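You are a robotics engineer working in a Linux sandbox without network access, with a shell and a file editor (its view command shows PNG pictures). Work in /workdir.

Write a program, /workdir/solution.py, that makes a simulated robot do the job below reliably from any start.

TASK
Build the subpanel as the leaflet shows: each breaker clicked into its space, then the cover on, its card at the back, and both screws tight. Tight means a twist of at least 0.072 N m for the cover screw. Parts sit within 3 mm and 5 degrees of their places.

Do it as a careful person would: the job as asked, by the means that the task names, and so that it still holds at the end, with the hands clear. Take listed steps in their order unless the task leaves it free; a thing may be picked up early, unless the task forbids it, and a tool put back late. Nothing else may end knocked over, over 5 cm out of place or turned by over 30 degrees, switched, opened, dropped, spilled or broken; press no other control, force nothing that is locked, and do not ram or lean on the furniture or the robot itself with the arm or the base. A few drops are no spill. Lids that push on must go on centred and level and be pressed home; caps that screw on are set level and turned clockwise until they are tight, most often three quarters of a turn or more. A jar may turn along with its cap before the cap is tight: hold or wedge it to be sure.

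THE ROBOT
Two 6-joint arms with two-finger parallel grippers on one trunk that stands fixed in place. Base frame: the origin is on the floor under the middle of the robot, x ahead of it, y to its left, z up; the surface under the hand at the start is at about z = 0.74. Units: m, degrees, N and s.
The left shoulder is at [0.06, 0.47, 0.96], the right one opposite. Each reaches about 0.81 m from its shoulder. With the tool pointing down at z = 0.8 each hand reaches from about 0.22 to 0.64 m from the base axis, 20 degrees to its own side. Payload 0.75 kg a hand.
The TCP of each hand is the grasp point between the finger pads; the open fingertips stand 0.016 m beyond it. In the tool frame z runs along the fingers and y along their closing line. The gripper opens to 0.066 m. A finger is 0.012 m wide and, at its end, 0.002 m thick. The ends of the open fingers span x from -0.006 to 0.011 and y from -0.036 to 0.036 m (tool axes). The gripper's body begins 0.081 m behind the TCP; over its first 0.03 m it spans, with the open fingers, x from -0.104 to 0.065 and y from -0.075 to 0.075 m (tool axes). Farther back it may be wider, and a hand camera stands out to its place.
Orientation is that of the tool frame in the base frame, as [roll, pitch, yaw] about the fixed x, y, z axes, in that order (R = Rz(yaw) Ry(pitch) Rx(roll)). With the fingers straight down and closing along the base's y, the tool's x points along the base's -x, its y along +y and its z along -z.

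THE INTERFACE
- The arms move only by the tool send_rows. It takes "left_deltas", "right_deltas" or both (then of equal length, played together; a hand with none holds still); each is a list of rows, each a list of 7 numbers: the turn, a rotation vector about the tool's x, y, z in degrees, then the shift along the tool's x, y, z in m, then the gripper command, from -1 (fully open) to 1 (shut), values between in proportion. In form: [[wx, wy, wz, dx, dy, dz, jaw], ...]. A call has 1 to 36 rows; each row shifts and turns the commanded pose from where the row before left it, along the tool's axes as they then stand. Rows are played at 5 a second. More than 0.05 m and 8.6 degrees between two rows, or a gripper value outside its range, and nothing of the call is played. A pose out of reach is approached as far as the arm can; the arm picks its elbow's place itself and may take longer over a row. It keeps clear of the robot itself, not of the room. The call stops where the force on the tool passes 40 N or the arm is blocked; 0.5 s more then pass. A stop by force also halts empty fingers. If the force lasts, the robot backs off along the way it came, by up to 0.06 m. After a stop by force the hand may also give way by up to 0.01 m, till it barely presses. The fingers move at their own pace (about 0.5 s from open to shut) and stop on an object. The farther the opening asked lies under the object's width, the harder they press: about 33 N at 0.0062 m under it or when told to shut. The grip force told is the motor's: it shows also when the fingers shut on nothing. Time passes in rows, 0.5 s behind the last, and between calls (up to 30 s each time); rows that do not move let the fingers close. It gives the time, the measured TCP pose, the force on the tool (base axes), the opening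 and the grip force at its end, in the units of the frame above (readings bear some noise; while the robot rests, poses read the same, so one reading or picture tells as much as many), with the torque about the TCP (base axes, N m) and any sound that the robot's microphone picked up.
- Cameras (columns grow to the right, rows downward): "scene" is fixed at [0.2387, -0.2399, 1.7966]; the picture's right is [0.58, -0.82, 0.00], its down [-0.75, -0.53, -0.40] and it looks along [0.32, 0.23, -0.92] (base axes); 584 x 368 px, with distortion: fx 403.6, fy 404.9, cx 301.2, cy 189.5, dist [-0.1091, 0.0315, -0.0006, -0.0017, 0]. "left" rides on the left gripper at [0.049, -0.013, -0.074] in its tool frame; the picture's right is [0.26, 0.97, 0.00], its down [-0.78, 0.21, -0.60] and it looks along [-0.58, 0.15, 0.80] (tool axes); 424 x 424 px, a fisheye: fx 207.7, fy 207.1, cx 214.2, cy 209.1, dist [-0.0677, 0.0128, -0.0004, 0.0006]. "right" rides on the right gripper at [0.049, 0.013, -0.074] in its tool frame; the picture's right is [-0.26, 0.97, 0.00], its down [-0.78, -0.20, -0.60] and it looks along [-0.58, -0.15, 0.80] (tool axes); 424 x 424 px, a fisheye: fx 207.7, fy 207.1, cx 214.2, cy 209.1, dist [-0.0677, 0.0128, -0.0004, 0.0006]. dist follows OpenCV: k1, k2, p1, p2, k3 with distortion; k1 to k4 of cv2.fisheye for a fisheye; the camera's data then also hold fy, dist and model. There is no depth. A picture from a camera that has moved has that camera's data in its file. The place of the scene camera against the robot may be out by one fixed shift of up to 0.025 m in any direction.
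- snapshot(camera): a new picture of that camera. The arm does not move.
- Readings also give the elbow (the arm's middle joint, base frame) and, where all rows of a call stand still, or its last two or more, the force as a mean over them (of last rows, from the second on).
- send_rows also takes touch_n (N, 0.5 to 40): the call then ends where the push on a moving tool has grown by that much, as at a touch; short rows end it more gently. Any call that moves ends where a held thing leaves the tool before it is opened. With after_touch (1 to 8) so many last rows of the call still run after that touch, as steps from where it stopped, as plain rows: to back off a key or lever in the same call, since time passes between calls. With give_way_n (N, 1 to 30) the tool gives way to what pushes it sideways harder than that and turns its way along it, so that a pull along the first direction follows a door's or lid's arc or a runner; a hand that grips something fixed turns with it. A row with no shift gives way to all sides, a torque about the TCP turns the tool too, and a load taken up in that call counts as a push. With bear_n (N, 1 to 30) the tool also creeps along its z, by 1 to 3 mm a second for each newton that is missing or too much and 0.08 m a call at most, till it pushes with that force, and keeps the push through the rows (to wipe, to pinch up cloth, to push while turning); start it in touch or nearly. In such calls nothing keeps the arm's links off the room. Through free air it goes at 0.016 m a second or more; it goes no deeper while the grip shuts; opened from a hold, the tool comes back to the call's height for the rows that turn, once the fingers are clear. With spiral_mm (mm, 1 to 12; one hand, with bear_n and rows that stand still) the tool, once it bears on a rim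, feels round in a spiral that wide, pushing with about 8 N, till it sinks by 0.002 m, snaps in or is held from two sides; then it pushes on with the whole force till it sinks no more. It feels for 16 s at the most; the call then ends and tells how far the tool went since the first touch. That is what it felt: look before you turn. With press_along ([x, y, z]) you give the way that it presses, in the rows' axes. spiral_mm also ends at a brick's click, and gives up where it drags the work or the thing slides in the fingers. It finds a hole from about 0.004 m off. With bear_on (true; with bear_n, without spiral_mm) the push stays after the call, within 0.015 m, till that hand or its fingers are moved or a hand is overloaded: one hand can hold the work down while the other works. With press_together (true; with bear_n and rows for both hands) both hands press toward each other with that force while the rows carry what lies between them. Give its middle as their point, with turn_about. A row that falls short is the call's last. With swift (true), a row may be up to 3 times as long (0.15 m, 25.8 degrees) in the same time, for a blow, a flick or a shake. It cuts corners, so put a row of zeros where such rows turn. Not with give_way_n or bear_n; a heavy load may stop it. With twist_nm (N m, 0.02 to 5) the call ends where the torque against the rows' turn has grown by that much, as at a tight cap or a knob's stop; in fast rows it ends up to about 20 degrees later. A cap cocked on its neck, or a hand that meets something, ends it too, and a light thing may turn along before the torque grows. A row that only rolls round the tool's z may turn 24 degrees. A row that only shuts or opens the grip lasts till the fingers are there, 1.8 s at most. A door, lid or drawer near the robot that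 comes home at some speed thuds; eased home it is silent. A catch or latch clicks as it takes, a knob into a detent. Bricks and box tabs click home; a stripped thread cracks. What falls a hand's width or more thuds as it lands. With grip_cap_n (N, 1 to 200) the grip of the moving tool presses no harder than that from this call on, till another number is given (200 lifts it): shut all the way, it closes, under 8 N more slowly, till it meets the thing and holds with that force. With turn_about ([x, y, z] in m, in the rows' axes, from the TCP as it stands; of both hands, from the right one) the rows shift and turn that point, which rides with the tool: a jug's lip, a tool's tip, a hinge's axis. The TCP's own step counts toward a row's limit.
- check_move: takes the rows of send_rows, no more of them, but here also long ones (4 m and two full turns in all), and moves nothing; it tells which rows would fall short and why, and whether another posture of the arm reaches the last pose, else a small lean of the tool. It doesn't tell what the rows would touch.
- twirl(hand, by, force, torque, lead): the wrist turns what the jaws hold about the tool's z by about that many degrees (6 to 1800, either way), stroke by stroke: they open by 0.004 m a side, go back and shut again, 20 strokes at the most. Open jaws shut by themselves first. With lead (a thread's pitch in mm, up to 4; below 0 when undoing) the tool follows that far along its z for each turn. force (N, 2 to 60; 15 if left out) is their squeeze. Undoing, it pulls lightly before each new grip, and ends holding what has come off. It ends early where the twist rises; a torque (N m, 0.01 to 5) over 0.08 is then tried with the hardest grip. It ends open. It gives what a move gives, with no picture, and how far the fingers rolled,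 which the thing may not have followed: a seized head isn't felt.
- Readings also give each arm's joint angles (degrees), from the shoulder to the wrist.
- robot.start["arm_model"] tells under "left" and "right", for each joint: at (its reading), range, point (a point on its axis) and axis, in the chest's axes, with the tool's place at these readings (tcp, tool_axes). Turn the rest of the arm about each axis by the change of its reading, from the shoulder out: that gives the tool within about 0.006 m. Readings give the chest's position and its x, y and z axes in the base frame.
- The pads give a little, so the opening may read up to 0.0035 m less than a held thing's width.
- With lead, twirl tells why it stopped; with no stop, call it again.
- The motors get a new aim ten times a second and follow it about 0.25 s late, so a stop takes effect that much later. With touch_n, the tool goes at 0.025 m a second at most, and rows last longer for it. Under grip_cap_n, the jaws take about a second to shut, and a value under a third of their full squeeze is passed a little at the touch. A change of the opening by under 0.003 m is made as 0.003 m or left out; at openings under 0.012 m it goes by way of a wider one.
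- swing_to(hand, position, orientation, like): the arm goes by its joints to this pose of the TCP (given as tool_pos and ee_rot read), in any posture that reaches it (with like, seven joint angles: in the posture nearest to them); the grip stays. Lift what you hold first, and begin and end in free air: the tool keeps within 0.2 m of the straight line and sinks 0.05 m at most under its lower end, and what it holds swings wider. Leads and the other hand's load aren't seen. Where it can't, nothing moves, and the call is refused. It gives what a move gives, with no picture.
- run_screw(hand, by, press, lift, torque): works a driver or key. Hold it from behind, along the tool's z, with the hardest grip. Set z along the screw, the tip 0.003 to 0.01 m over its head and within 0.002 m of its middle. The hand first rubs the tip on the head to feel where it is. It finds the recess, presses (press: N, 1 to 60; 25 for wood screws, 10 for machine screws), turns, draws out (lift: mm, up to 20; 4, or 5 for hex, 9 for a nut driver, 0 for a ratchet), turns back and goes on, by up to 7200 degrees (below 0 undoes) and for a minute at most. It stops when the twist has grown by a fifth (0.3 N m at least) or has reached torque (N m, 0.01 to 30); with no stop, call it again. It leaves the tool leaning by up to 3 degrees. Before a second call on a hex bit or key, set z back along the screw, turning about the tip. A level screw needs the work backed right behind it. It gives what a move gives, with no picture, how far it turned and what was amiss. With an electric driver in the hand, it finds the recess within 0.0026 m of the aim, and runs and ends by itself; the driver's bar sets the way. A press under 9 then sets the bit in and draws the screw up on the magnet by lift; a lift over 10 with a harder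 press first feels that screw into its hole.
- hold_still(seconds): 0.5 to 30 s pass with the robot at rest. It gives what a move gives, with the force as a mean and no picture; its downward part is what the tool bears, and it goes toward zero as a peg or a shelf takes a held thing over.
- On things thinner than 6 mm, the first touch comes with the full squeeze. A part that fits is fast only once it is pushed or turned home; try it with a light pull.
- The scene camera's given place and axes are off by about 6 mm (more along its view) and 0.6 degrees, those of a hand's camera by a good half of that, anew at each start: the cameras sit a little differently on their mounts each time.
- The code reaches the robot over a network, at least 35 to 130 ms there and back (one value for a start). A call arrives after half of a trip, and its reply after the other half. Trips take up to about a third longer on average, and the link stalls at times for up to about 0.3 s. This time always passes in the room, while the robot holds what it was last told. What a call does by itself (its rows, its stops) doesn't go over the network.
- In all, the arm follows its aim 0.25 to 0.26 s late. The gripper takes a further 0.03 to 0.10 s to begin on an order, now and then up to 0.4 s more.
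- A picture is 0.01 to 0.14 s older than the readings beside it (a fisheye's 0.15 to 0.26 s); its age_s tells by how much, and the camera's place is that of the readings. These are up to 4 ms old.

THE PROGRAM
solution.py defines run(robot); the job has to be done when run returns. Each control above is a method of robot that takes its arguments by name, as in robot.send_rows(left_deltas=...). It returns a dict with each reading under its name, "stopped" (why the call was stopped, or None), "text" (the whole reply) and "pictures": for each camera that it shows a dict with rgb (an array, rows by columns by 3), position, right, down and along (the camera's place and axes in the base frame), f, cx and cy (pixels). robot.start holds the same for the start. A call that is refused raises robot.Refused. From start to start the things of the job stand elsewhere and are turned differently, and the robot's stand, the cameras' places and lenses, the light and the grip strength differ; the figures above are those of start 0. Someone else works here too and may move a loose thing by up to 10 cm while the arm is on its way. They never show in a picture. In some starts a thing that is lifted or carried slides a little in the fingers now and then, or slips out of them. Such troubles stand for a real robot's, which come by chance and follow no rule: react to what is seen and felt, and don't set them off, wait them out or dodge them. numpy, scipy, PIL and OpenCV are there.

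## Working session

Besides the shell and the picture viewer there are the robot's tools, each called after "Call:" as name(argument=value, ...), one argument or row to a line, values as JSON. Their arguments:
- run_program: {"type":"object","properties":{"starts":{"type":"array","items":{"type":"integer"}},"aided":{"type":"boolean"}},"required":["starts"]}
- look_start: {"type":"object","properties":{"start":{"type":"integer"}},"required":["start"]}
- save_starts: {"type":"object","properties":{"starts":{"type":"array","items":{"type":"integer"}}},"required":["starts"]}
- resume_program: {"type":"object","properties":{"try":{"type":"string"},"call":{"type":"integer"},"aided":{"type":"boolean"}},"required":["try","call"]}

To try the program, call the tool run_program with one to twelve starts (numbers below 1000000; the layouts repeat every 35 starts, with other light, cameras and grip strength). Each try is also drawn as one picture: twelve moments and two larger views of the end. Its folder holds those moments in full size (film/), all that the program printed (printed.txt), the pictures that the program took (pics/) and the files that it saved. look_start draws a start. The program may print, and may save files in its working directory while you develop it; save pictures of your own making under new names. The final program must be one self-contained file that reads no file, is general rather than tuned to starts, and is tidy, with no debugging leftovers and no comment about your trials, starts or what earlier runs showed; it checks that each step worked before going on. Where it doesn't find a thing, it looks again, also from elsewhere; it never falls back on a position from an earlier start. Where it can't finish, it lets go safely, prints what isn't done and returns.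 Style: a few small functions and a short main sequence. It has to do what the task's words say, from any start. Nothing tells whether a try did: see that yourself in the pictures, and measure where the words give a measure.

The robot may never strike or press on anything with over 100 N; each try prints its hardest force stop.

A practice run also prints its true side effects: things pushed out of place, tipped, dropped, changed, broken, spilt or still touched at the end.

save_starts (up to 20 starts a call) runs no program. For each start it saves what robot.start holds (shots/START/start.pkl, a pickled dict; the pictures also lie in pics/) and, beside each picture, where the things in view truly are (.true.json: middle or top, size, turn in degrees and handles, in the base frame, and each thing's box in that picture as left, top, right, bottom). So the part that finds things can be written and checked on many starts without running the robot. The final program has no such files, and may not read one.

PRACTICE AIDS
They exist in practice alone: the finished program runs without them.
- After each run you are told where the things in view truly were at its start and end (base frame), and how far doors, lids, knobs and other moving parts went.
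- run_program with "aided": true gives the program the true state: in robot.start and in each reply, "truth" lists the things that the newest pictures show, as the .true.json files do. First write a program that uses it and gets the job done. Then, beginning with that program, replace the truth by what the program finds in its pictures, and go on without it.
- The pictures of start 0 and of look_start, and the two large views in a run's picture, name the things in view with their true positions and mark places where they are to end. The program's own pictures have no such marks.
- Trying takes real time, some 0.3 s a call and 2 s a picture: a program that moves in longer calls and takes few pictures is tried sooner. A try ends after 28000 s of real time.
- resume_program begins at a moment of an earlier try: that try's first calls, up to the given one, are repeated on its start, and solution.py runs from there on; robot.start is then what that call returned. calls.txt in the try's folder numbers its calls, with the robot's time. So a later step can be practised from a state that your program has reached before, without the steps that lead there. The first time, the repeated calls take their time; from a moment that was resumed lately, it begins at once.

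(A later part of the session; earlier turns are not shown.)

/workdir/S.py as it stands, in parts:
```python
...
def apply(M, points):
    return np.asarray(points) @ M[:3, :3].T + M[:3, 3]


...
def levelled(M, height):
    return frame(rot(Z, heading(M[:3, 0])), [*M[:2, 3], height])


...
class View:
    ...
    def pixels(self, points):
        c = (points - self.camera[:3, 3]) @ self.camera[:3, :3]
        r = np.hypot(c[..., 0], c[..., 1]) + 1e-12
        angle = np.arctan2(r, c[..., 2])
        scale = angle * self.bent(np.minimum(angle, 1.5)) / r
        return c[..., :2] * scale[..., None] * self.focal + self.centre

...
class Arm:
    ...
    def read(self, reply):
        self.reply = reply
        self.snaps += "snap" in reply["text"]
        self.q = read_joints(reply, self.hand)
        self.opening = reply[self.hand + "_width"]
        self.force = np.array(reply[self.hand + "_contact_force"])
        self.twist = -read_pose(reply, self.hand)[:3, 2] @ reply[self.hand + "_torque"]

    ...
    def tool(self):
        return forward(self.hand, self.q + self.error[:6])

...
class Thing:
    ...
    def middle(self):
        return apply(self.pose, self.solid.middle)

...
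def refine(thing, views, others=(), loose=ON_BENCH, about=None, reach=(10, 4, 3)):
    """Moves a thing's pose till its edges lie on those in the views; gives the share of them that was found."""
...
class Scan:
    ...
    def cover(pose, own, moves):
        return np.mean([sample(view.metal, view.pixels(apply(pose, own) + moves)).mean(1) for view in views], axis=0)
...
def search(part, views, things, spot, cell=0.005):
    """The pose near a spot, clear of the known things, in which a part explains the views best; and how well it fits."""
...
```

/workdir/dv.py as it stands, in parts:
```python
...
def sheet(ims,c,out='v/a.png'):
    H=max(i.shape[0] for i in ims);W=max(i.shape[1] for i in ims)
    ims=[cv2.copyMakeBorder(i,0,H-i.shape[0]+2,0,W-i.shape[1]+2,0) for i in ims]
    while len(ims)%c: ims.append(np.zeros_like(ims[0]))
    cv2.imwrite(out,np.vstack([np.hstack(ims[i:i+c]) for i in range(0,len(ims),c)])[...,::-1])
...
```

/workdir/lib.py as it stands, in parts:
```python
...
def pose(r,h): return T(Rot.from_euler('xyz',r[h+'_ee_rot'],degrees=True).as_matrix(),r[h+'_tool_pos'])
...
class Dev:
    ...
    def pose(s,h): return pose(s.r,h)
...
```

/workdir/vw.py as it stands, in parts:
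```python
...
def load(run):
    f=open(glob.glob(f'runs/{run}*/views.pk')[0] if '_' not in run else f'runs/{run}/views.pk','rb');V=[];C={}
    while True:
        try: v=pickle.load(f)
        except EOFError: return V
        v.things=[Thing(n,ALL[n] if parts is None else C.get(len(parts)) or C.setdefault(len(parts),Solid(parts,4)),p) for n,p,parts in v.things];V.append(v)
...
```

```bash
cd /workdir; cat > t_x.py <<'E'
import pickle
rows=pickle.load(open('v/feel.pkl','rb'))
for side in (-1,1):
    line=None
    for r in rows:
        if r[1]!=side: continue
        if r[2]==0:
            if line: print(line)
            line=f'{side:2d} {r[0][5:]:>4} '
        s=r[7];c=next((x for x in s if x[4]>4.5 and x[2]<4),s[-1])
        line+=' | %s t%d c(%.1f,%.1f,%.1f)'%('IN' if r[5]<821 else r[5]-800,r[4],c[0],c[1],c[2])
    print(line)
E
python3 t_x.py | cut -c1-260
```

```text
-1  100  | 27 t3 c(0.8,0.7,-0.7) | 27 t3 c(1.4,1.5,-0.7) | 25 t2 c(0.9,1.0,-3.0) | 27 t3 c(0.6,1.5,-1.1) | 25 t3 c(1.5,1.6,-2.8) | 25 t5 c(0.4,1.2,-3.3) | 27 t8 c(-1.7,0.7,-1.4)
-1  100  | 27 t2 c(2.3,0.8,-0.2) | 25 t3 c(0.2,0.5,-2.7) | 25 t3 c(0.6,0.9,-2.5) | 27 t3 c(0.4,0.6,-0.7) | IN t6 c(0.8,0.8,-5.8)
-1   41  | 25 t2 c(1.1,1.5,-2.2) | IN t3 c(0.1,0.3,-6.1)
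-1   41  | 27 t2 c(2.3,1.2,0.3) | 25 t3 c(0.1,0.6,-1.7) | 25 t2 c(3.3,1.4,-2.0) | 25 t5 c(-0.2,1.0,-0.4) | IN t5 c(-0.0,0.8,-0.8)
-1   41  | 25 t3 c(0.4,1.5,-1.7) | IN t4 c(0.9,0.0,-7.6)
-1   47  | 25 t3 c(0.6,1.1,-2.3) | 25 t7 c(0.8,1.4,-2.2) | 21 t5 c(3.1,0.1,-5.9)
-1   47  | IN t5 c(-0.4,2.5,-2.0)
-1   47  | 27 t1 c(2.4,2.0,-0.6) | 25 t6 c(0.5,1.4,-2.5) | 25 t11 c(1.9,2.3,-1.0)
-1   47  | IN t4 c(1.2,2.1,-7.0)
-1   47  | IN t4 c(3.1,1.6,-6.1)
-1   49  | 25 t2 c(0.5,-1.2,-1.9) | 21 t6 c(2.1,-0.3,-4.0)
-1   49  | 27 t2 c(1.4,1.5,-0.4) | 27 t2 c(1.7,0.1,-1.2) | 27 t4 c(2.0,3.0,-1.2) | 27 t4 c(0.8,1.6,-1.5) | 25 t8 c(1.2,1.3,-3.3) | 27 t9 c(2.5,2.3,-1.9) | 27 t11 c(1.5,1.8,-2.1)
-1   54  | 25 t4 c(2.2,1.9,-4.1) | 25 t9 c(2.9,2.7,-4.4)
-1   54  | 25 t2 c(2.3,2.4,-1.8) | 27 t3 c(-0.4,-1.5,0.3) | 27 t11 c(1.8,0.9,-0.3) | 27 t17 c(0.2,2.2,-1.8) | 24 t50 c(-0.7,-0.1,-2.2)
-1   55  | IN t3 c(1.7,0.6,-2.3)
-1   55  | 25 t4 c(0.5,1.3,-1.5) | 25 t6 c(1.9,1.2,-2.4) | 27 t8 c(0.2,1.0,-0.5) | 26 t31 c(1.9,1.6,-1.6)
-1   55  | 25 t2 c(0.8,1.0,-1.4) | 25 t6 c(0.7,1.2,-2.5) | 27 t4 c(1.0,0.2,-1.0) | 27 t5 c(0.1,-0.1,-1.2) | 27 t7 c(0.7,-0.1,-1.8) | 25 t9 c(0.2,1.0,-1.7) | 27 t10 c(0.5,0.8,-2.0)
-1   65  | IN t2 c(1.4,2.2,-6.8)
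-1   65  | IN t3 c(1.4,2.4,-2.9)
-1   76  | 25 t3 c(0.9,1.9,-1.7) | IN t4 c(0.8,1.8,-7.7)
-1   84  | 25 t6 c(2.4,-2.0,-1.8) | 25 t7 c(1.2,-1.4,-1.9) | 25 t43 c(-0.3,-0.9,-0.4)
-1   89  | 25 t1 c(0.0,3.0,-3.7) | 25 t5 c(0.1,1.3,-3.9) | 27 t4 c(0.6,2.0,-2.3) | 27 t7 c(2.1,2.2,-2.5) | 27 t21 c(-0.3,1.3,-2.8)
-1   89  | 25 t8 c(1.1,1.6,-1.6)
-1   89  | 25 t2 c(0.7,1.5,-1.6) | 25 t3 c(-0.2,1.1,-1.7) | 27 t4 c(0.8,1.1,-0.3) | 26 t35 c(1.8,1.7,-0.4)
-1   90  | 25 t2 c(1.8,0.6,-2.2) | 25 t4 c(1.4,0.6,-2.4) | IN t4 c(0.7,0.9,-1.1)
-1   90  | IN t3 c(1.9,2.1,-6.6)
-1   90  | 25 t2 c(0.2,2.8,-1.8) | 25 t2 c(1.1,0.8,-2.0) | IN t3 c(1.4,1.0,-6.4)
-1   90  | IN t2 c(-0.2,0.1,-0.2)
 1  100  | 25 t1 c(0.3,0.7,-1.2) | 25 t3 c(0.2,0.2,-1.3) | IN t3 c(-0.2,0.5,-7.3)
 1   41  | 25 t1 c(0.2,0.7,-1.4) | 27 t1 c(0.7,1.3,0.3) | 25 t2 c(1.7,1.5,-1.5) | 25 t2 c(0.7,-0.0,-1.7) | IN t2 c(0.5,0.6,-5.8)
 1   41  | IN t2 c(-0.1,-0.1,-2.2)
 1   47  | IN t2 c(0.7,1.0,-6.3)
 1   47  | IN t4 c(0.9,1.8,-6.0)
 1   47  | 25 t2 c(1.0,0.9,-1.4) | IN t1 c(-0.1,-0.3,-7.8)
 1   47  | IN t2 c(0.8,-0.2,-7.1)
 1   49  | 27 t1 c(-0.9,0.8,-0.3) | 27 t2 c(-0.5,-0.2,-0.6) | 27 t2 c(1.0,0.9,-0.7) | 27 t2 c(0.2,1.5,-0.9) | 25 t2 c(-0.3,-0.4,-2.9) | 27 t2 c(-0.2,1.1,-0.8) | 25 t0 c(0.1,-0.4,-1.0)
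 1   54  | IN t3 c(1.0,-0.2,-0.4)
 1   54  | 27 t8 c(0.4,-2.4,2.6) | IN t8 c(1.2,0.5,-5.8)
 1   55  | IN t1 c(1.2,-0.1,-7.2)
 1   55  | IN t3 c(2.2,0.2,-8.2)
 1   65  | IN t3 c(0.4,2.0,-6.4)
 1   76  | 25 t1 c(1.4,1.1,-1.3) | 25 t2 c(0.8,1.0,-1.4) | 25 t3 c(1.1,0.4,-1.4) | IN t1 c(0.5,-2.1,-5.9)
 1   84  | IN t1 c(0.0,-0.2,-6.3)
 1   89  | IN t2 c(1.6,0.5,-6.9)
 1   89  | 27 t1 c(-0.4,-1.2,-0.0) | 25 t2 c(1.9,2.1,-2.6) | 21 t1 c(3.2,-0.1,-7.2)
 1   90  | 27 t1 c(-0.6,0.1,0.3) | IN t1 c(0.2,0.9,-6.1)
 1   90  | IN t2 c(0.5,1.9,-6.4)
 1   90  | IN t2 c(0.6,1.9,-6.8)
```

```bash
cd /workdir; cat vw.py | head -40; cat > t_x.py <<'E'
from vw import *
import re,glob
for d in sorted(glob.glob('runs/050_start*')):
    s=d.split('start')[1];V=load('050_start'+s);L=open(f'{d}/log.txt').read().split('\n')
    for i,l in enumerate(L):
        m=re.search(r'TRIAL (-?1) 0 (\w+).*true \[\((\d+), (\d+)',l)
        if m:
            c=[x for x in L[:i] if 'confirm box' in x][-1];v=V[int(re.search(r' v(\d+)',c)[1])]
            sc=[t for t in v.things if t.name=='screw' and t.middle[2]>.8][0]
            G=inv(v.tool)@sc.pose
            outs=[]
            for x in L[i:]:
                mm=re.search(r'TRIAL (-?1) (\d) (\w+).*true \[\((\d+), (\d+)',x)
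                if mm:
                    if mm[2]=='0' and outs: break
                    outs.append('IN' if int(mm[5])<822 else mm[5][1:])
            print(s,m[1],'head',(apply(G,HEAD)*1000).round(1),'tip',(G[:3,3]*1000).round(1),*outs)
E
OMP_NUM_THREADS=1 python3 t_x.py
```

```text
"""vw.py RUN cols half scale sel...   (sel: view numbers, a-b ranges or words; half 0 = whole picture)"""
from dv import *
import sys,glob
ALL={**SOLIDS,'screw':SCREW,'holder':HOLDER,'stand':STAND}
def load(run):
    f=open(glob.glob(f'runs/{run}*/views.pk')[0] if '_' not in run else f'runs/{run}/views.pk','rb');V=[];C={}
    while True:
        try: v=pickle.load(f)
        except EOFError: return V
        v.things=[Thing(n,ALL[n] if parts is None else C.get(len(parts)) or C.setdefault(len(parts),Solid(parts,4)),p) for n,p,parts in v.things];V.append(v)
def chosen(V,sel):
    ok=lambda i,v,k:(int(k.split('-')[0])<=i<=int(k.split('-')[-1])) if k[0].isdigit() else k in v.tag
    return [v for i,v in enumerate(V) if not sel or any(ok(i,v,k) for k in sel)]
def show(v,half,sc):
    th=v.things
    if half: im=overlay(v,th[:1],half,sc,.7,th[1:],th[0].middle if th[0].solid.radius<.12 else apply(v.tool,[.003,0,.04]))
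    else:
        im=cv2.resize((255*(v.rgb/255.)**.8).astype(np.uint8),None,fx=sc,fy=sc)
        for u in v.pixels(outline(th[0],v,th[1:])[0]): cv2.circle(im,tuple(np.round((u+.5)*sc-.5).astype(int).tolist()),0,(0,255,0),-1)
    cv2.putText(im,v.tag,(3,14),0,.45,(255,255,0));return im
if __name__=='__main__':
    sheet([show(v,int(sys.argv[3]),eval(sys.argv[4])) for v in chosen(load(sys.argv[1]),sys.argv[5:])],int(sys.argv[2]))
100 -1 head [ 5.2  0.  12.7] tip [-8.6 -0.  27.4] 27 27 25 27 25 25 27
100 1 head [ 5.3  0.  14. ] tip [-8.6 -0.1 28.7] 25 25 IN
100 -1 head [ 6.3  0.  13.2] tip [-7.4 -0.1 28. ] 27 25 25 27 IN
41 -1 head [ 5.8  0.  12.7] tip [-8.  -0.1 27.5] 25 IN
41 1 head [ 5.4 -0.  13.6] tip [-8.4  0.  28.4] 25 27 25 25 IN
41 -1 head [ 5.8  0.  12.2] tip [-7.9 -0.  27. ] 27 25 25 25 IN
41 1 head [ 7.1  0.  15.2] tip [-6.7  0.  29.9] IN
41 -1 head [ 6.1 -0.  13.2] tip [-7.8 -0.1 28. ] 25 IN
47 -1 head [ 5.2  0.  12.2] tip [-8.6  0.  26.9] 25 25 IN
47 1 head [ 6.1  0.  13.1] tip [-7.7 -0.1 27.9] IN
47 -1 head [ 6.6  0.  13.6] tip [-7.2  0.  28.3] IN
47 1 head [ 4.9 -0.  13.9] tip [-8.9  0.1 28.6] IN
47 -1 head [ 4.6  0.  13.4] tip [-9.2 -0.2 28.1] 27 25 25
47 1 head [ 5.3  0.  13.7] tip [-8.6  0.  28.4] 25 IN
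47 -1 head [ 8.7 -0.  13.6] tip [-5.  -0.2 28.4] IN
47 1 head [ 7.4 -0.  13.7] tip [-6.4 -0.  28.5] IN
47 -1 head [ 6.2  0.  13.3] tip [-7.5 -0.1 28.1] IN
49 -1 head [ 4.3 -0.  12.9] tip [-9.5 -0.1 27.6] 25 IN
49 1 head [ 4.9 -0.  13.5] tip [-8.9  0.  28.2] 27 27 27 27 25 27 25
49 -1 head [ 5.5 -0.  13. ] tip [-8.3  0.1 27.7] 27 27 27 27 25 27 27
54 -1 head [ 3.8  0.  15.7] tip [-10.   -0.2  30.5] 25 25
54 1 head [ 5.7  0.  14. ] tip [-8.1 -0.1 28.8] IN
54 -1 head [ 7.1 -0.  13.6] tip [-6.7 -0.2 28.4] 25 27 27 27 24
54 1 head [ 8.3  0.  13.2] tip [-5.4  0.2 28.1] 27 IN
55 -1 head [ 6.2 -0.  13.7] tip [-7.6 -0.  28.5] IN
55 1 head [ 6.4 -0.  13.5] tip [-7.4  0.  28.3] IN
55 -1 head [ 5.4 -0.  14.3] tip [-8.3  0.1 29.1] 25 25 27 26
55 1 head [ 5.5  0.  14.2] tip [-8.3  0.1 29. ] IN
55 -1 head [ 5.6 -0.  14.2] tip [-8.2 -0.1 29. ] 25 25 27 27 27 25 27
65 -1 head [ 7.1  0.  13.8] tip [-6.7  0.1 28.6] IN
65 1 head [ 7.6  0.  13.3] tip [-6.2  0.  28.1] IN
65 -1 head [ 6.8 -0.  13.9] tip [-7.  -0.  28.7] IN
76 -1 head [ 5.1 -0.  12.6] tip [-8.7 -0.  27.4] 25 IN
76 1 head [ 4.   0.  13.7] tip [-9.9 -0.2 28.4] 25 25 25 IN
84 -1 head [ 5.7  0.  13.7] tip [-8.2 -0.1 28.4] 25 25 25
84 1 head [ 6.9  0.  14. ] tip [-6.8 -0.  28.8] IN
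89 -1 head [ 5.4  0.  14.5] tip [-8.4  0.  29.3] 25 25 27 27 27
89 1 head [ 6.4  0.  13.2] tip [-7.4 -0.1 28. ] IN
89 -1 head [ 6.8  0.  14.4] tip [-7.  -0.  29.2] 25
89 1 head [ 6.1  0.  13.8] tip [-7.7 -0.  28.6] 27 25 IN
89 -1 head [ 6.4 -0.  13.2] tip [-7.4 -0.  28. ] 25 25 27 26
90 -1 head [ 6.7  0.  12.9] tip [-7.   0.  27.7] 25 25 IN
90 1 head [ 7.2  0.  12.9] tip [-6.5  0.1 27.7] 27 IN
90 -1 head [ 5.8  0.  13.6] tip [-8.   0.  28.3] IN
90 1 head [ 6.5  0.  12.9] tip [-7.2  0.  27.7] IN
90 -1 head [ 6.6  0.  13. ] tip [-7.2 -0.  27.8] 25 25 IN
90 1 head [ 6.2  0.  13.3] tip [-7.6 -0.  28.1] IN
90 -1 head [ 6.2  0.  14. ] tip [-7.6 -0.  28.7] IN
```

```bash
cd /workdir; cat > t_x.py <<'E'
from vw import *
import re,glob
ims=[];D=[]
for d in sorted(glob.glob('runs/050_start*')):
    s=d.split('start')[1];V=load('050_start'+s);L=open(f'{d}/log.txt').read().split('\n')
    for i,l in enumerate(L):
        m=re.search(r'TRIAL (-?1) 0 (\w+).*true \[\((\d+), (\d+)',l)
        if m:
            c=[x for x in L[:i] if 'confirm box' in x][-1];v=V[int(re.search(r' v(\d+)',c)[1])]
            c=[x for x in L[:i] if 'pinched' in x][-1];w=V[int(re.search(r' v(\d+)',c)[1])]
            sc=[t for t in v.things if t.name=='screw' and t.middle[2]>.8][0]
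            G=inv(v.tool)@sc.pose
            D.append((s,m[1],m[4],G,v,w))
pickle.dump(D,open('v/held.pkl','wb'))
E
OMP_NUM_THREADS=1 python3 t_x.py; cat > t_y.py <<'E'
from vw import *
D=pickle.load(open('v/held.pkl','rb'));ims=[]
n=np.array([.73,0,.683])
D.sort(key=lambda d:apply(d[3],HEAD)@n)
for s,side,z,G,v,w in D[::4][:12]:
    for x in (w,v):
        P=x.tool@G;H=22;K=5;u=np.round(x.pixels(apply(P,HEAD))).astype(int)
        im=cv2.resize((255*(x.rgb[u[1]-H:u[1]+H,u[0]-H:u[0]+H]/255.)**.8).astype(np.uint8),None,fx=K,fy=K,interpolation=cv2.INTER_CUBIC)
        a=np.radians(np.arange(0,360,30));ring=lambda r,z:np.c_[r*np.cos(a),r*np.sin(a),z+0*a]/1000
        for p in x.pixels(apply(P,ring(4.3,21))): cv2.circle(im,tuple(np.round((p-u+H+.5)*K-.5).astype(int).tolist()),1,(0,255,0),-1)
        cv2.putText(im,f'{s} {z} {apply(G,HEAD)@n*1000:.1f}',(3,14),0,.5,(255,255,0));ims.append(im)
sheet(ims,6)
E
rm -f v/a.png; OMP_NUM_THREADS=1 python3 t_y.py
```

```text
(no output)
```

View /workdir/v/a.png

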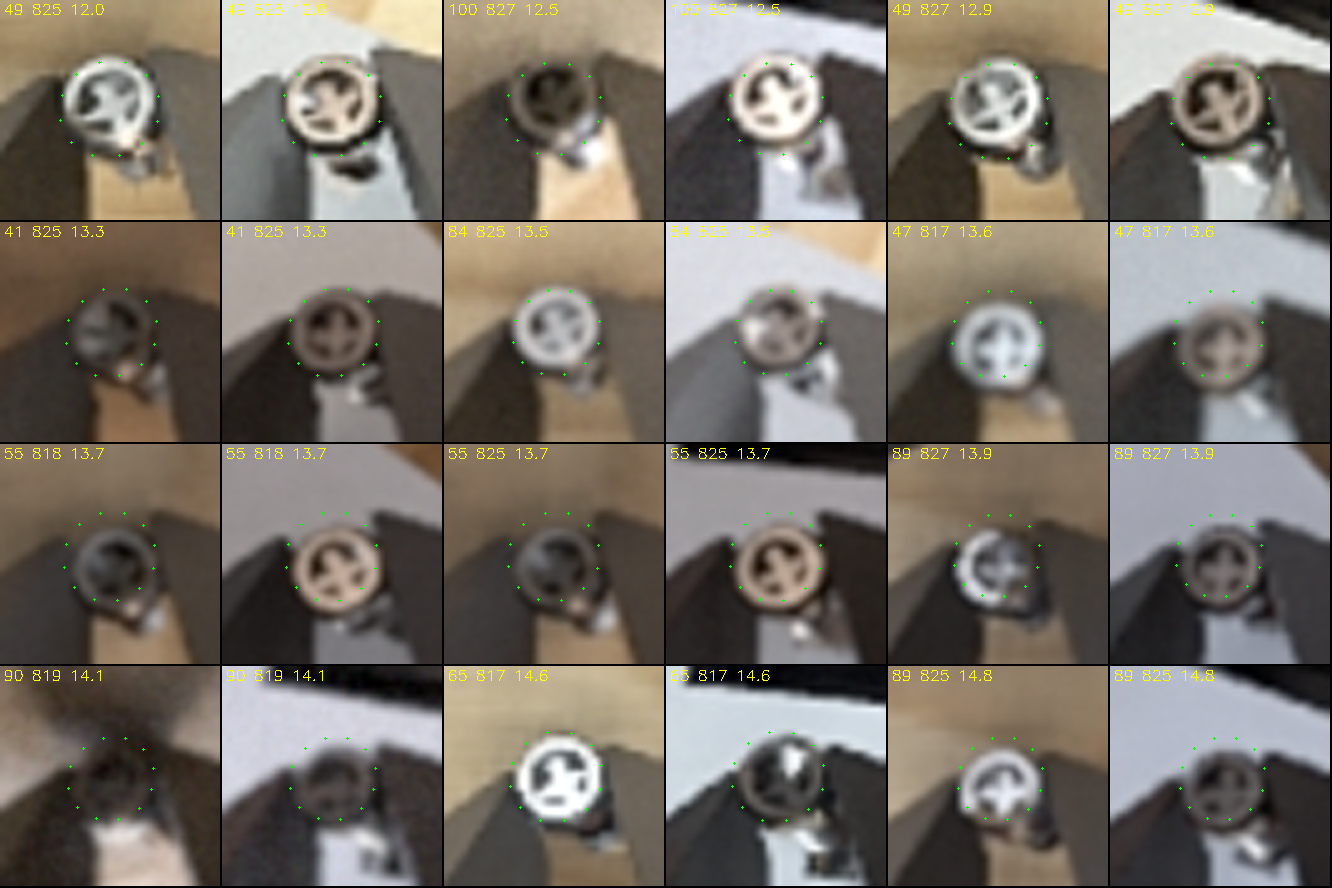

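```bash
cd /workdir; grep -vE "inspect|^\[[0-9 s]*\] confirm|held " runs/050_start82/log.txt | cut -c1-200 | sed -n 1,70p
```

```text
[102 213s] surveyed ('box', array([ 0.57 , -0.049,  0.777])) ('cover', array([0.627, 0.337, 0.755])) ('leaflet', array([ 0.832, -0.096,  0.874])) ('green', array([ 0.65 , -0.293,  0.765])) ('red', arr
[108 227s] taken blue 0.0432 [-0.5  0.5 -2.  -0.2  0.2 -0.1]
[125 260s] taken yellow 0.0432 [0.2 2.2 1.1 0.1 0.3 0.1]
[126 262s] SETBACK the right arm was stopped on its way
[228 463s] surveyed ('box', array([ 0.57 , -0.049,  0.778])) ('cover', array([0.628, 0.337, 0.755])) ('leaflet', array([ 0.833, -0.097,  0.873])) ('green', array([ 0.649, -0.293,  0.764])) ('red', arr
[235 475s] taken yellow 0.0432 [ 0.2 -1.1  0.9 -0.3 -0.2 -0.2]
[252 508s] taken driver 0.0322 [ 0.6 -0.2  0.6 -0.2  0.2  0. ]
[267 539s] drag lead [-0.0102  0.0058 -0.    ] [15.3  2.7 -5.1]
[269 542s] drag lead [-0.0098  0.0047 -0.    ] [13.  -0.8 -5.5]
[271 545s] drag lead [-0.0071  0.003   0.    ] [ 9.5  0.4 -8.7]
[285 569s] drag lead [0.0017 0.0005 0.    ] [ 7.3 -0.8 -3.3]
[287 571s] drag lead [ 0.002  -0.0002  0.    ] [ 5.9 -1.6 -5.3]
[303 597s] taken cover 0.0116 [-0.5  0.  -0.7 -0.   0.2 -0.2]
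[306 604s] watched cover 0.8448 [ 0.4 -1.1 -0.2 -0.3  0.5 -0.3] v34 truth panel cover [-0.3 -0.   0.6] tilt 1
[306 604s]   off [-3.8841  0.2525 51.7517 -0.2368  0.9114 -0.1342]
[309 606s] watched cover 0.819 [ 0.3 -0.7  0.7 -0.3  0.5 -0.2] v36 truth panel cover [-0.1 -0.7  0.5] tilt 1
[309 606s]   off [-0.7414  1.0067 31.9389 -0.0205 -0.46   -0.2791]
[320 619s] aimed [-0.3 -0.4  0.   0.3 -0.2 -0.3] 10.3 0.17
[321 620s]   tap 0.004 [-1.2126  2.2838  4.3204  0.6893 -0.1346 -0.2066] [ 1.1 -1.8 -1.5]
[322 622s]   tap 0 [-1.1704  2.2624  3.5208  0.5833 -0.2153 -0.162 ] [ 1.3 -1.5 -0.7]
[323 623s]   tap -0.004 [-1.1985  2.4207  0.9083  0.787  -0.1384 -0.1105] [-0.4  2.4 -1.2]
[325 623s] watched cover 0.8148 [ 0.4 -1.5  1.  -0.3  0.2 -0.1] v38 truth panel cover [ 0.4 -0.1 -0.3] tilt 0
[325 623s]   off [-1.2184  1.2805  1.6581 -0.5323 -0.5891 -0.0148]
[337 652s] seated cover 0.8489 [ 1.3  0.7 -2.6  0.1 -0.7  0.2] v39 truth panel cover [-0.6 -1.4  0.1] tilt 0
[337 652s] seated cover 0.8489 [ 1.3  0.7 -2.6  0.1 -0.7  0.2] v40 truth panel cover [-0.6 -1.4  0.1] tilt 0
[337 652s] seated cover 0.8489 [ 1.3  0.7 -2.6  0.1 -0.7  0.2] v41 truth panel cover [-0.6 -1.4  0.1] tilt 0
[349 673s] taken cover 0.0116 [ 0.5  0.3  1.  -0.5 -0.  -0.1]
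[352 676s] watched cover 0.8174 [-0.7 -0.3 -0.1 -1.6  0.5 -0.7] v45 truth panel cover [-0.6  1.4  0.6] tilt 1
[352 676s]   off [-0.7922  2.8766 58.0688 -1.8732  1.578  -0.0856]
[355 678s] watched cover 0.8074 [-0.7  2.5  0.6 -0.6  0.2  0.1] v47 truth panel cover [-0.7 -0.1  0.2] tilt 1
[355 678s]   off [-1.1466  0.9684 29.4039  0.4221 -0.5176  0.0307]
[359 683s] aimed [-0.5 -0.3  0.  -0.4  0.1 -0.2] 11.9 -0.05
[360 685s]   tap 0.004 [-0.5816 -0.2305  6.8133 -0.3493  0.1774 -0.3081] [-3.2  6.5 -2.5]
[361 686s]   tap 0 [-0.1793 -0.2735  5.5057 -0.2495  0.1728 -0.3079] [-2.1  2.1 -1.5]
[362 687s]   tap -0.004 [ 0.085  -0.324   2.4242 -0.0467  0.2411 -0.2705] [-1.   2.2 -0.4]
[364 687s] watched cover 0.8017 [-0.9  1.9  0.8 -0.6 -0.4  0.1] v49 truth panel cover [ 0.2  0.4 -0.2] tilt 1
[364 687s]   off [-0.1373 -0.9815  2.8087 -1.1351 -0.278  -0.2219]
[367 689s] watched cover 0.8161 [-0.9  2.1  0.7 -0.6  0.2  0.1] v51 truth panel cover [0.1 0.7 0.7] tilt 2
[367 689s]   off [ 2.0464 -4.6565 22.9165 -2.7068 -0.6609 -0.2507]
[372 696s] aimed [-0.5 -0.2  0.   0.2  0.1  0.2] 11.9 -0.38
[373 697s]   tap 0.004 [-1.1064 -0.5184  8.5339  0.1363  0.0253 -0.217 ] [-2.6  4.6 -0.9]
[374 698s]   tap 0 [-0.7837 -0.0905  5.7071  0.5354  0.0046 -0.2149] [-1.7  4.1 -1.8]
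[375 700s]   tap -0.004 [-0.6469 -0.0732  4.0727  0.6306 -0.0793 -0.2558] [0.8 1.2 0.2]
[377 700s] watched cover 0.8087 [-1.2  2.   0.6 -0.4 -0.5  0.1] v53 truth panel cover [-0.   0.2  0.4] tilt 0
[377 700s]   off [-0.7483 -0.6812  4.2721 -0.7431 -0.811  -0.122 ]
[380 702s] watched cover 0.8072 [-1.1  2.1  0.5 -0.6  0.1  0.2] v55 truth panel cover [-0.4  0.3  0.5] tilt 1
[380 702s]   off [-0.5059 -3.0213 21.1449 -1.9291 -0.4131  0.0055]
[384 707s] aimed [-0.5 -0.1  0.   0.4 -0.1  0.1] 11.3 -0.48
[385 708s]   tap 0.004 [-1.1146 -0.0293  9.7582  0.3813 -0.3003 -0.2626] [-2.   4.2 -1. ]
[386 710s]   tap 0 [-0.7851 -0.0584  5.3217  0.5749 -0.3897 -0.3084] [-1.2  2.5 -1.3]
[387 711s]   tap -0.004 [-0.6231 -0.2218  3.9032  0.5888 -0.1454 -0.2835] [-0.4  2.  -0.2]
[389 711s] watched cover 0.8057 [-0.8  2.3  1.1 -0.8 -0.4  0.2] v57 truth panel cover [-0.2 -0.1  0.1] tilt 0
[389 711s]   off [-0.5577 -0.4675  4.5167 -1.111  -0.7273 -0.2107]
[392 713s] watched cover 0.808 [-1.1  2.2  0.8 -0.7 -0.   0.1] v59 truth panel cover [0.  0.7 0.4] tilt 2
[392 713s]   off [ 0.1436 -3.5781 20.3008 -2.3708 -0.5917 -0.1474]
[397 719s] aimed [ 0.2  0.1  0.   0.4 -0.2  0.4] 10.2 -0.42
[398 721s]   tap 0.004 [ 0.1464 -0.8602  8.5892  0.4494 -0.2665  0.2276] [-1.8  3.4 -1.6]
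[399 722s]   tap 0 [-0.0241 -0.8487  4.4115  0.5523 -0.1854  0.1673] [-2.4  3.8 -2.9]
[400 724s]   tap -0.004 [ 0.2011 -0.5905  1.5661  0.8489 -0.2818 -0.0774] [-1.8  3.2 -2.3]
[402 724s] watched cover 0.8063 [-1.   2.   1.3 -0.8 -0.5  0.1] v61 truth panel cover [ 0.2 -0.3 -0.2] tilt 0
[402 724s]   off [-0.0229 -1.0734  1.8741 -0.4103 -0.7778 -0.1379]
[414 753s] seated cover 0.8459 [ 1.2  0.8 -2.3  0.1 -0.5  0.1] v62 truth panel cover [-0.1 -2.   0.1] tilt 0
[414 753s] seated cover 0.8459 [ 1.2  0.8 -2.3  0.1 -0.5  0.1] v63 truth panel cover [-0.1 -2.   0.1] tilt 0
[414 753s] seated cover 0.8459 [ 1.2  0.8 -2.3  0.1 -0.5  0.1] v64 truth panel cover [-0.1 -2.   0.1] tilt 0
[426 774s] taken cover 0.0116 [-0.4 -0.1  0.4 -0.3 -0.4 -0. ]
[429 776s] watched cover 0.8246 [-0.8 -0.2 -0.2 -1.2  0.2 -0.6] v68 truth panel cover [-0.7  0.   1.3] tilt 1
[429 776s]   off [-2.2441  1.7321 58.0563 -1.3764  0.943  -0.0072]
[432 779s] watched cover 0.8086 [-0.6  2.4  0.3 -0.3 -0.1  0.1] v70 truth panel cover [0.1 0.2 0.8] tilt 1
[432 779s]   off [-1.5208 -0.0671 29.6149  0.0617 -0.7435 -0.5323]
[436 784s] aimed [ 0.3  0.4  0.  -0.2  0.2  0.5] 11.2 -0.29
```

```bash
cd /workdir; cat > t_x.py <<'E'
from vw import *
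import re,glob
for run in sorted(glob.glob('runs/050_start*')+glob.glob('runs/048_start*')):
    V=[v for v in load(run[5:]) if 'seated' in v.tag]
    for k in range(0,len(V)-2,3)[:2]:
        vs=V[k:k+3];cover=vs[0].things[0];things=vs[0].things;box=[t for t in things if t.name=='box'][0]
        tc=[t for t in vs[0].truth if t['name']=='panel cover'][0];tb=[t for t in vs[0].truth if t['name']=='subpanel box']
        old=(gap(box.pose@LID,cover.pose)*[1000,1000,1000,1,1,1]).round(1);z=box.pose[2,3]
        off=lambda:abs(apply(inv(box.pose @ LID) @ cover.pose, COVER.corners) - COVER.corners).max(0)*1000
        o=off()
        box.pose=levelled(box.pose,BENCH)
        for thing, loose in ((cover, HANGING), (box, SEEN_BEFORE), (cover, HANGING)): refine(thing,vs,things,loose)
        print(run[5:],tc['centre'],tb and tb[0]['centre'],'boxz %.1f'%(z*1000-740),o.round(1),'new',off().round(1))
E
OMP_NUM_THREADS=1 python3 t_x.py
```

```text
048_start70 [0.319, -0.095, 0.821] [0.32, -0.094, 0.777] boxz 0.4 [1.  0.5 2.2] new [0.9 0.5 1.8]
048_start73 [0.32, -0.095, 0.821] [0.32, -0.094, 0.777] boxz 0.1 [1.  0.7 2.8] new [1.  0.8 1.5]
048_start79 [0.323, -0.092, 0.821] [0.322, -0.092, 0.777] boxz 0.7 [1.  0.1 1.6] new [0.8 0.1 0.7]
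048_start80 [0.323, -0.094, 0.821] [0.322, -0.093, 0.777] boxz 0.8 [1.3 1.  1.9] new [1.2 1.  1.3]
048_start83 [0.328, -0.092, 0.821] [0.327, -0.091, 0.777] boxz 1.9 [1.6 0.6 2.1] new [1.  0.7 1. ]
048_start84 [0.328, -0.092, 0.821] [0.327, -0.091, 0.777] boxz 0.7 [0.7 0.2 1.2] new [0.6 0.2 0.3]
048_start85 [0.323, -0.095, 0.821] [0.323, -0.094, 0.777] boxz -0.0 [1.2 0.9 3.1] new [0.7 0.9 1.6]
048_start85 [0.322, -0.095, 0.821] [0.323, -0.094, 0.777] boxz 0.2 [0.5 0.7 1.7] new [0.6 0.8 1.5]
048_start86 [0.317, -0.08, 0.821] [0.316, -0.08, 0.777] boxz 0.8 [1.6 0.4 3.5] new [0.7 0.2 1.2]
048_start87 [0.325, -0.093, 0.821] [0.325, -0.092, 0.777] boxz 0.5 [1.9 0.8 2.6] new [1.4 0.9 0.5]
048_start88 [0.323, -0.089, 0.821] [0.322, -0.088, 0.777] boxz 2.0 [1.1 0.6 2. ] new [1.  0.5 1. ]
050_start100 [0.314, -0.071, 0.821] [0.313, -0.072, 0.777] boxz 1.9 [0.6 1.1 1.2] new [0.6 1.2 0.8]
050_start41 [0.313, -0.089, 0.821] [0.314, -0.09, 0.777] boxz 2.1 [1.  1.4 1.7] new [1.1 1.3 0.5]
050_start47 [0.324, -0.088, 0.821] [0.324, -0.089, 0.777] boxz 2.9 [0.8 1.  2.5] new [0.9 0.9 0.7]
050_start49 [0.327, -0.089, 0.821] [0.328, -0.089, 0.777] boxz -0.0 [1.2 0.4 1. ] new [1.2 0.3 1. ]
050_start54 [0.317, -0.098, 0.821] [0.316, -0.098, 0.777] boxz 0.2 [1.6 0.3 2.2] new [1.9 0.4 2.2]
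050_start55 [0.322, -0.071, 0.821] [0.322, -0.072, 0.777] boxz 1.0 [0.7 1.3 1.9] new [0.9 1.5 1.5]
050_start65 [0.313, -0.072, 0.821] [0.314, -0.073, 0.777] boxz 0.6 [1.4 1.9 1. ] new [1.4 1.7 1.2]
050_start76 [0.313, -0.088, 0.821] [0.313, -0.089, 0.777] boxz 2.3 [1.6 1.3 2.1] new [1.8 1.3 0.6]
050_start82 [0.318, -0.087, 0.821] [0.319, -0.088, 0.777] boxz 3.3 [1.7 1.  3.8] new [2.1 0.8 0.8]
050_start82 [0.318, -0.087, 0.821] [0.319, -0.088, 0.777] boxz 2.9 [1.4 1.1 3.4] new [2.  1.1 0.6]
050_start84 [0.328, -0.09, 0.821] [0.328, -0.091, 0.777] boxz 1.5 [0.4 0.9 1.5] new [0.2 0.9 0.5]
050_start89 [0.315, -0.095, 0.821] [0.315, -0.096, 0.777] boxz 0.5 [0.5 1.6 1. ] new [0.5 1.7 1.1]
050_start90 [0.316, -0.075, 0.821] [0.317, -0.076, 0.777] boxz 1.4 [0.9 1.6 1.7] new [1.1 1.6 0.9]
```

```bash
cd /workdir; grep -h "^[A-Za-z.]*Error\|^StopIt" runs/04[6-9]*/log.txt runs/050*/log.txt | sort | uniq -c; cat ed.py; cat bundle.py build.py; cat m_drop.py; grep -h "twirl\|run down" runs/048_start70/log.txt | cut -c1-170
```

```text
     14 RuntimeError: call cap
def sub(f,a,b,c=1):
    f='/workdir/src/'+f if '/' not in f and f[1]=='_' else f
    s=open(f).read(); assert s.count(a)>=1,(f,a); assert c==0 or s.count(a)==1,(f,a,s.count(a)); open(f,'w').write(s.replace(a,b))
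def span(f,a,b,new):
    """replace from a up to (not including) b; b=None: to the end"""
    f='/workdir/src/'+f; s=open(f).read(); i=s.index(a); j=len(s) if b is None else s.index(b,i+1); open(f,'w').write(s[:i]+new+s[j:])
"""bundle.py MAIN.py : self-contained solution.py with the dev harness"""
import sys,os
os.system('python3 /workdir/build.py')
out='import sys,types\n'
for n in ('S','dev'):
    out+=f"_m=sys.modules['{n}']=types.ModuleType('{n}');exec(compile({open(f'/workdir/{n}.py').read()!r},'/workdir/{n}.py','exec'),_m.__dict__)\n"
open('/workdir/solution.py','w').write(out+open(sys.argv[1]).read())
import glob,sys
src=''.join(open(f).read() for f in sorted(glob.glob('/workdir/src/*.py')))
open('/workdir/S.py','w').write(src)
import S,dev,os
from dev import *
START=int(os.getcwd().split('start')[-1].split('_')[0]) if 'start' in os.getcwd() else 0
rng=np.random.default_rng(START)
TODO={72:set(rng.choice(7,3,replace=False).tolist()),75:set(rng.choice(7,3,replace=False).tolist()),79:set(rng.choice(7,3,replace=False).tolist()),80:{'cover','screw','driver'},84:{'screw','driver'}}.get(START,set())
def drop(arm,M,what):
    arm.line(M);o=arm.opening;arm.grip(min(OPEN,o+.02));arm.rest();arm.line(lifted(arm.tool,.02));arm.grip(0);log('FORCED DROP',what,M[:3,3],arm.opening)
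    raise Setback('forced drop')
def patch():
    click_in,lower_cover,aim,tap=S.click_in,S.lower_cover,S.Driving.aim,S.tap_in
    todo=TODO
    def c(shop,breaker,grip,seat):
        n=7-sum(k.name in COLOURS for k in shop.kit)
        if n in todo:
            todo.remove(n);drop(shop.right,shift(rng.uniform(-.03,.04),rng.uniform(-.06,.04),rng.uniform(0,.02))@shop.right.tool,breaker.name)
        return click_in(shop,breaker,grip,seat)
    def l(shop,cover,grip):
        if 'cover' in todo:
            todo.remove('cover');drop(shop.left,shift(rng.uniform(-.01,.04),rng.uniform(0,.1),.01)@shop.left.tool,'cover')
        return lower_cover(shop,cover,grip)
    def a(self,offset):
        if 'driver' in todo:
            todo.remove('driver');drop(self.arm,shift(.01,rng.uniform(-.02,.02),0)@self.arm.tool,'driver')
        return aim(self,offset)
    def t(arm,M):
        if 'screw' in todo:
            todo.remove('screw');drop(arm,shift(rng.uniform(-.015,.015),0,.012)@arm.tool@frame(rot(Y,10)),'screw')
        return tap(arm,M)
    S.click_in,S.lower_cover,S.Driving.aim,S.tap_in=c,l,a,t
@guarded
def run(robot):
    patch()
    S.run(robot)
[1131 2206s] twirl [-0.1  0.3 -0.7] 0.0078 299 [-0.2 -0.4 -1.7] -0.02 
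[1144 2238s] twirl [-0.7 -0.   1. ] 0.0074 300 [-0.9 -0.3  1.1] 0.03 
[1155 2269s] twirl [-0.2  0.7  0.1] 0.0078 299 [-0.1  0.3 -0.8] 0.05 
[1168 2298s] twirl [-0.1  0.2 -0.4] 0.0078 299 [ 0.   0.4 -1.2] 0.04 
[1178 2328s] twirl [ 0.6 -0.   0.6] 0.0079 300 [ 0.1  0.6 -0.5] -0.03 
[1190 2359s] twirl [ 0.4 -0.2 -1. ] 0.0078 299 [ 0.2  0.7 -1.6] -0.01 
[1201 2385s] twirl [-0.5 -0.  -0.9] 0.0079 300 [-0.2 -0.2 -1.4] 0.02 
[1212 2412s] twirl [-0.3  0.2 -0.4] 0.0076 157 [-0.   0.3 -0.7] -0.04 : the torque grew by the amoun
[1225 2443s] twirl [-0.1  0.2  0.4] 0.0077 299 [-0.1  0.2 -0.5] 0.09 
[1240 2475s] twirl [-0.2 -0.6  0.3] 0.0076 156 [ 0.   0.5 -0.3] 0.01 : the torque grew by the amoun
[1245 2484s] run down screw 2708.0803  v157 truth cover screw [-4.3 -3.1  0.3] tilt 0
[1341 2690s] twirl [0.6 1.  0.9] 0.0074 300 [0.2 1.1 0.3] 0.04 
[1356 2724s] twirl [-1.6 -1.7 -2.9] 0.0078 299 [-0.  -1.8 -3.6] 0.02 
[1370 2756s] twirl [-1.2  0.1 -1.4] 0.0079 300 [ 0.3 -0.6 -2.2] 0.08 
[1380 2783s] twirl [-0.2 -0.7 -1.1] 0.0078 300 [ 0.2 -0.1 -1.8] 0.01 
[1390 2808s] twirl [-0.1 -0.2  0.7] 0.0077 299 [ 0.2 -0.3 -0.2] 0.03 
[1402 2836s] twirl [-0.5 -0.   0.2] 0.0074 299 [ 0.1 -0.5 -0.2] 0.01 
[1413 2863s] twirl [-0.  -0.   1.3] 0.0076 299 [ 0.1 -0.2  0.3] 0.01 
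[1423 2888s] twirl [-0.  -0.2 -0.2] 0.0074 184 [-1.3  0.2 -0.7] -0.05 : the torque grew by the amoun
[1437 2912s] twirl [-1.  -1.7 -1.8] 0.0077 53 [-3.2  2.3 -1.6] -0.05  the torque grew by the amount
[1442 2919s] run down screw 2333.104  v183 truth cover screw [-1.2 -3.5  1.2] tilt 0
```

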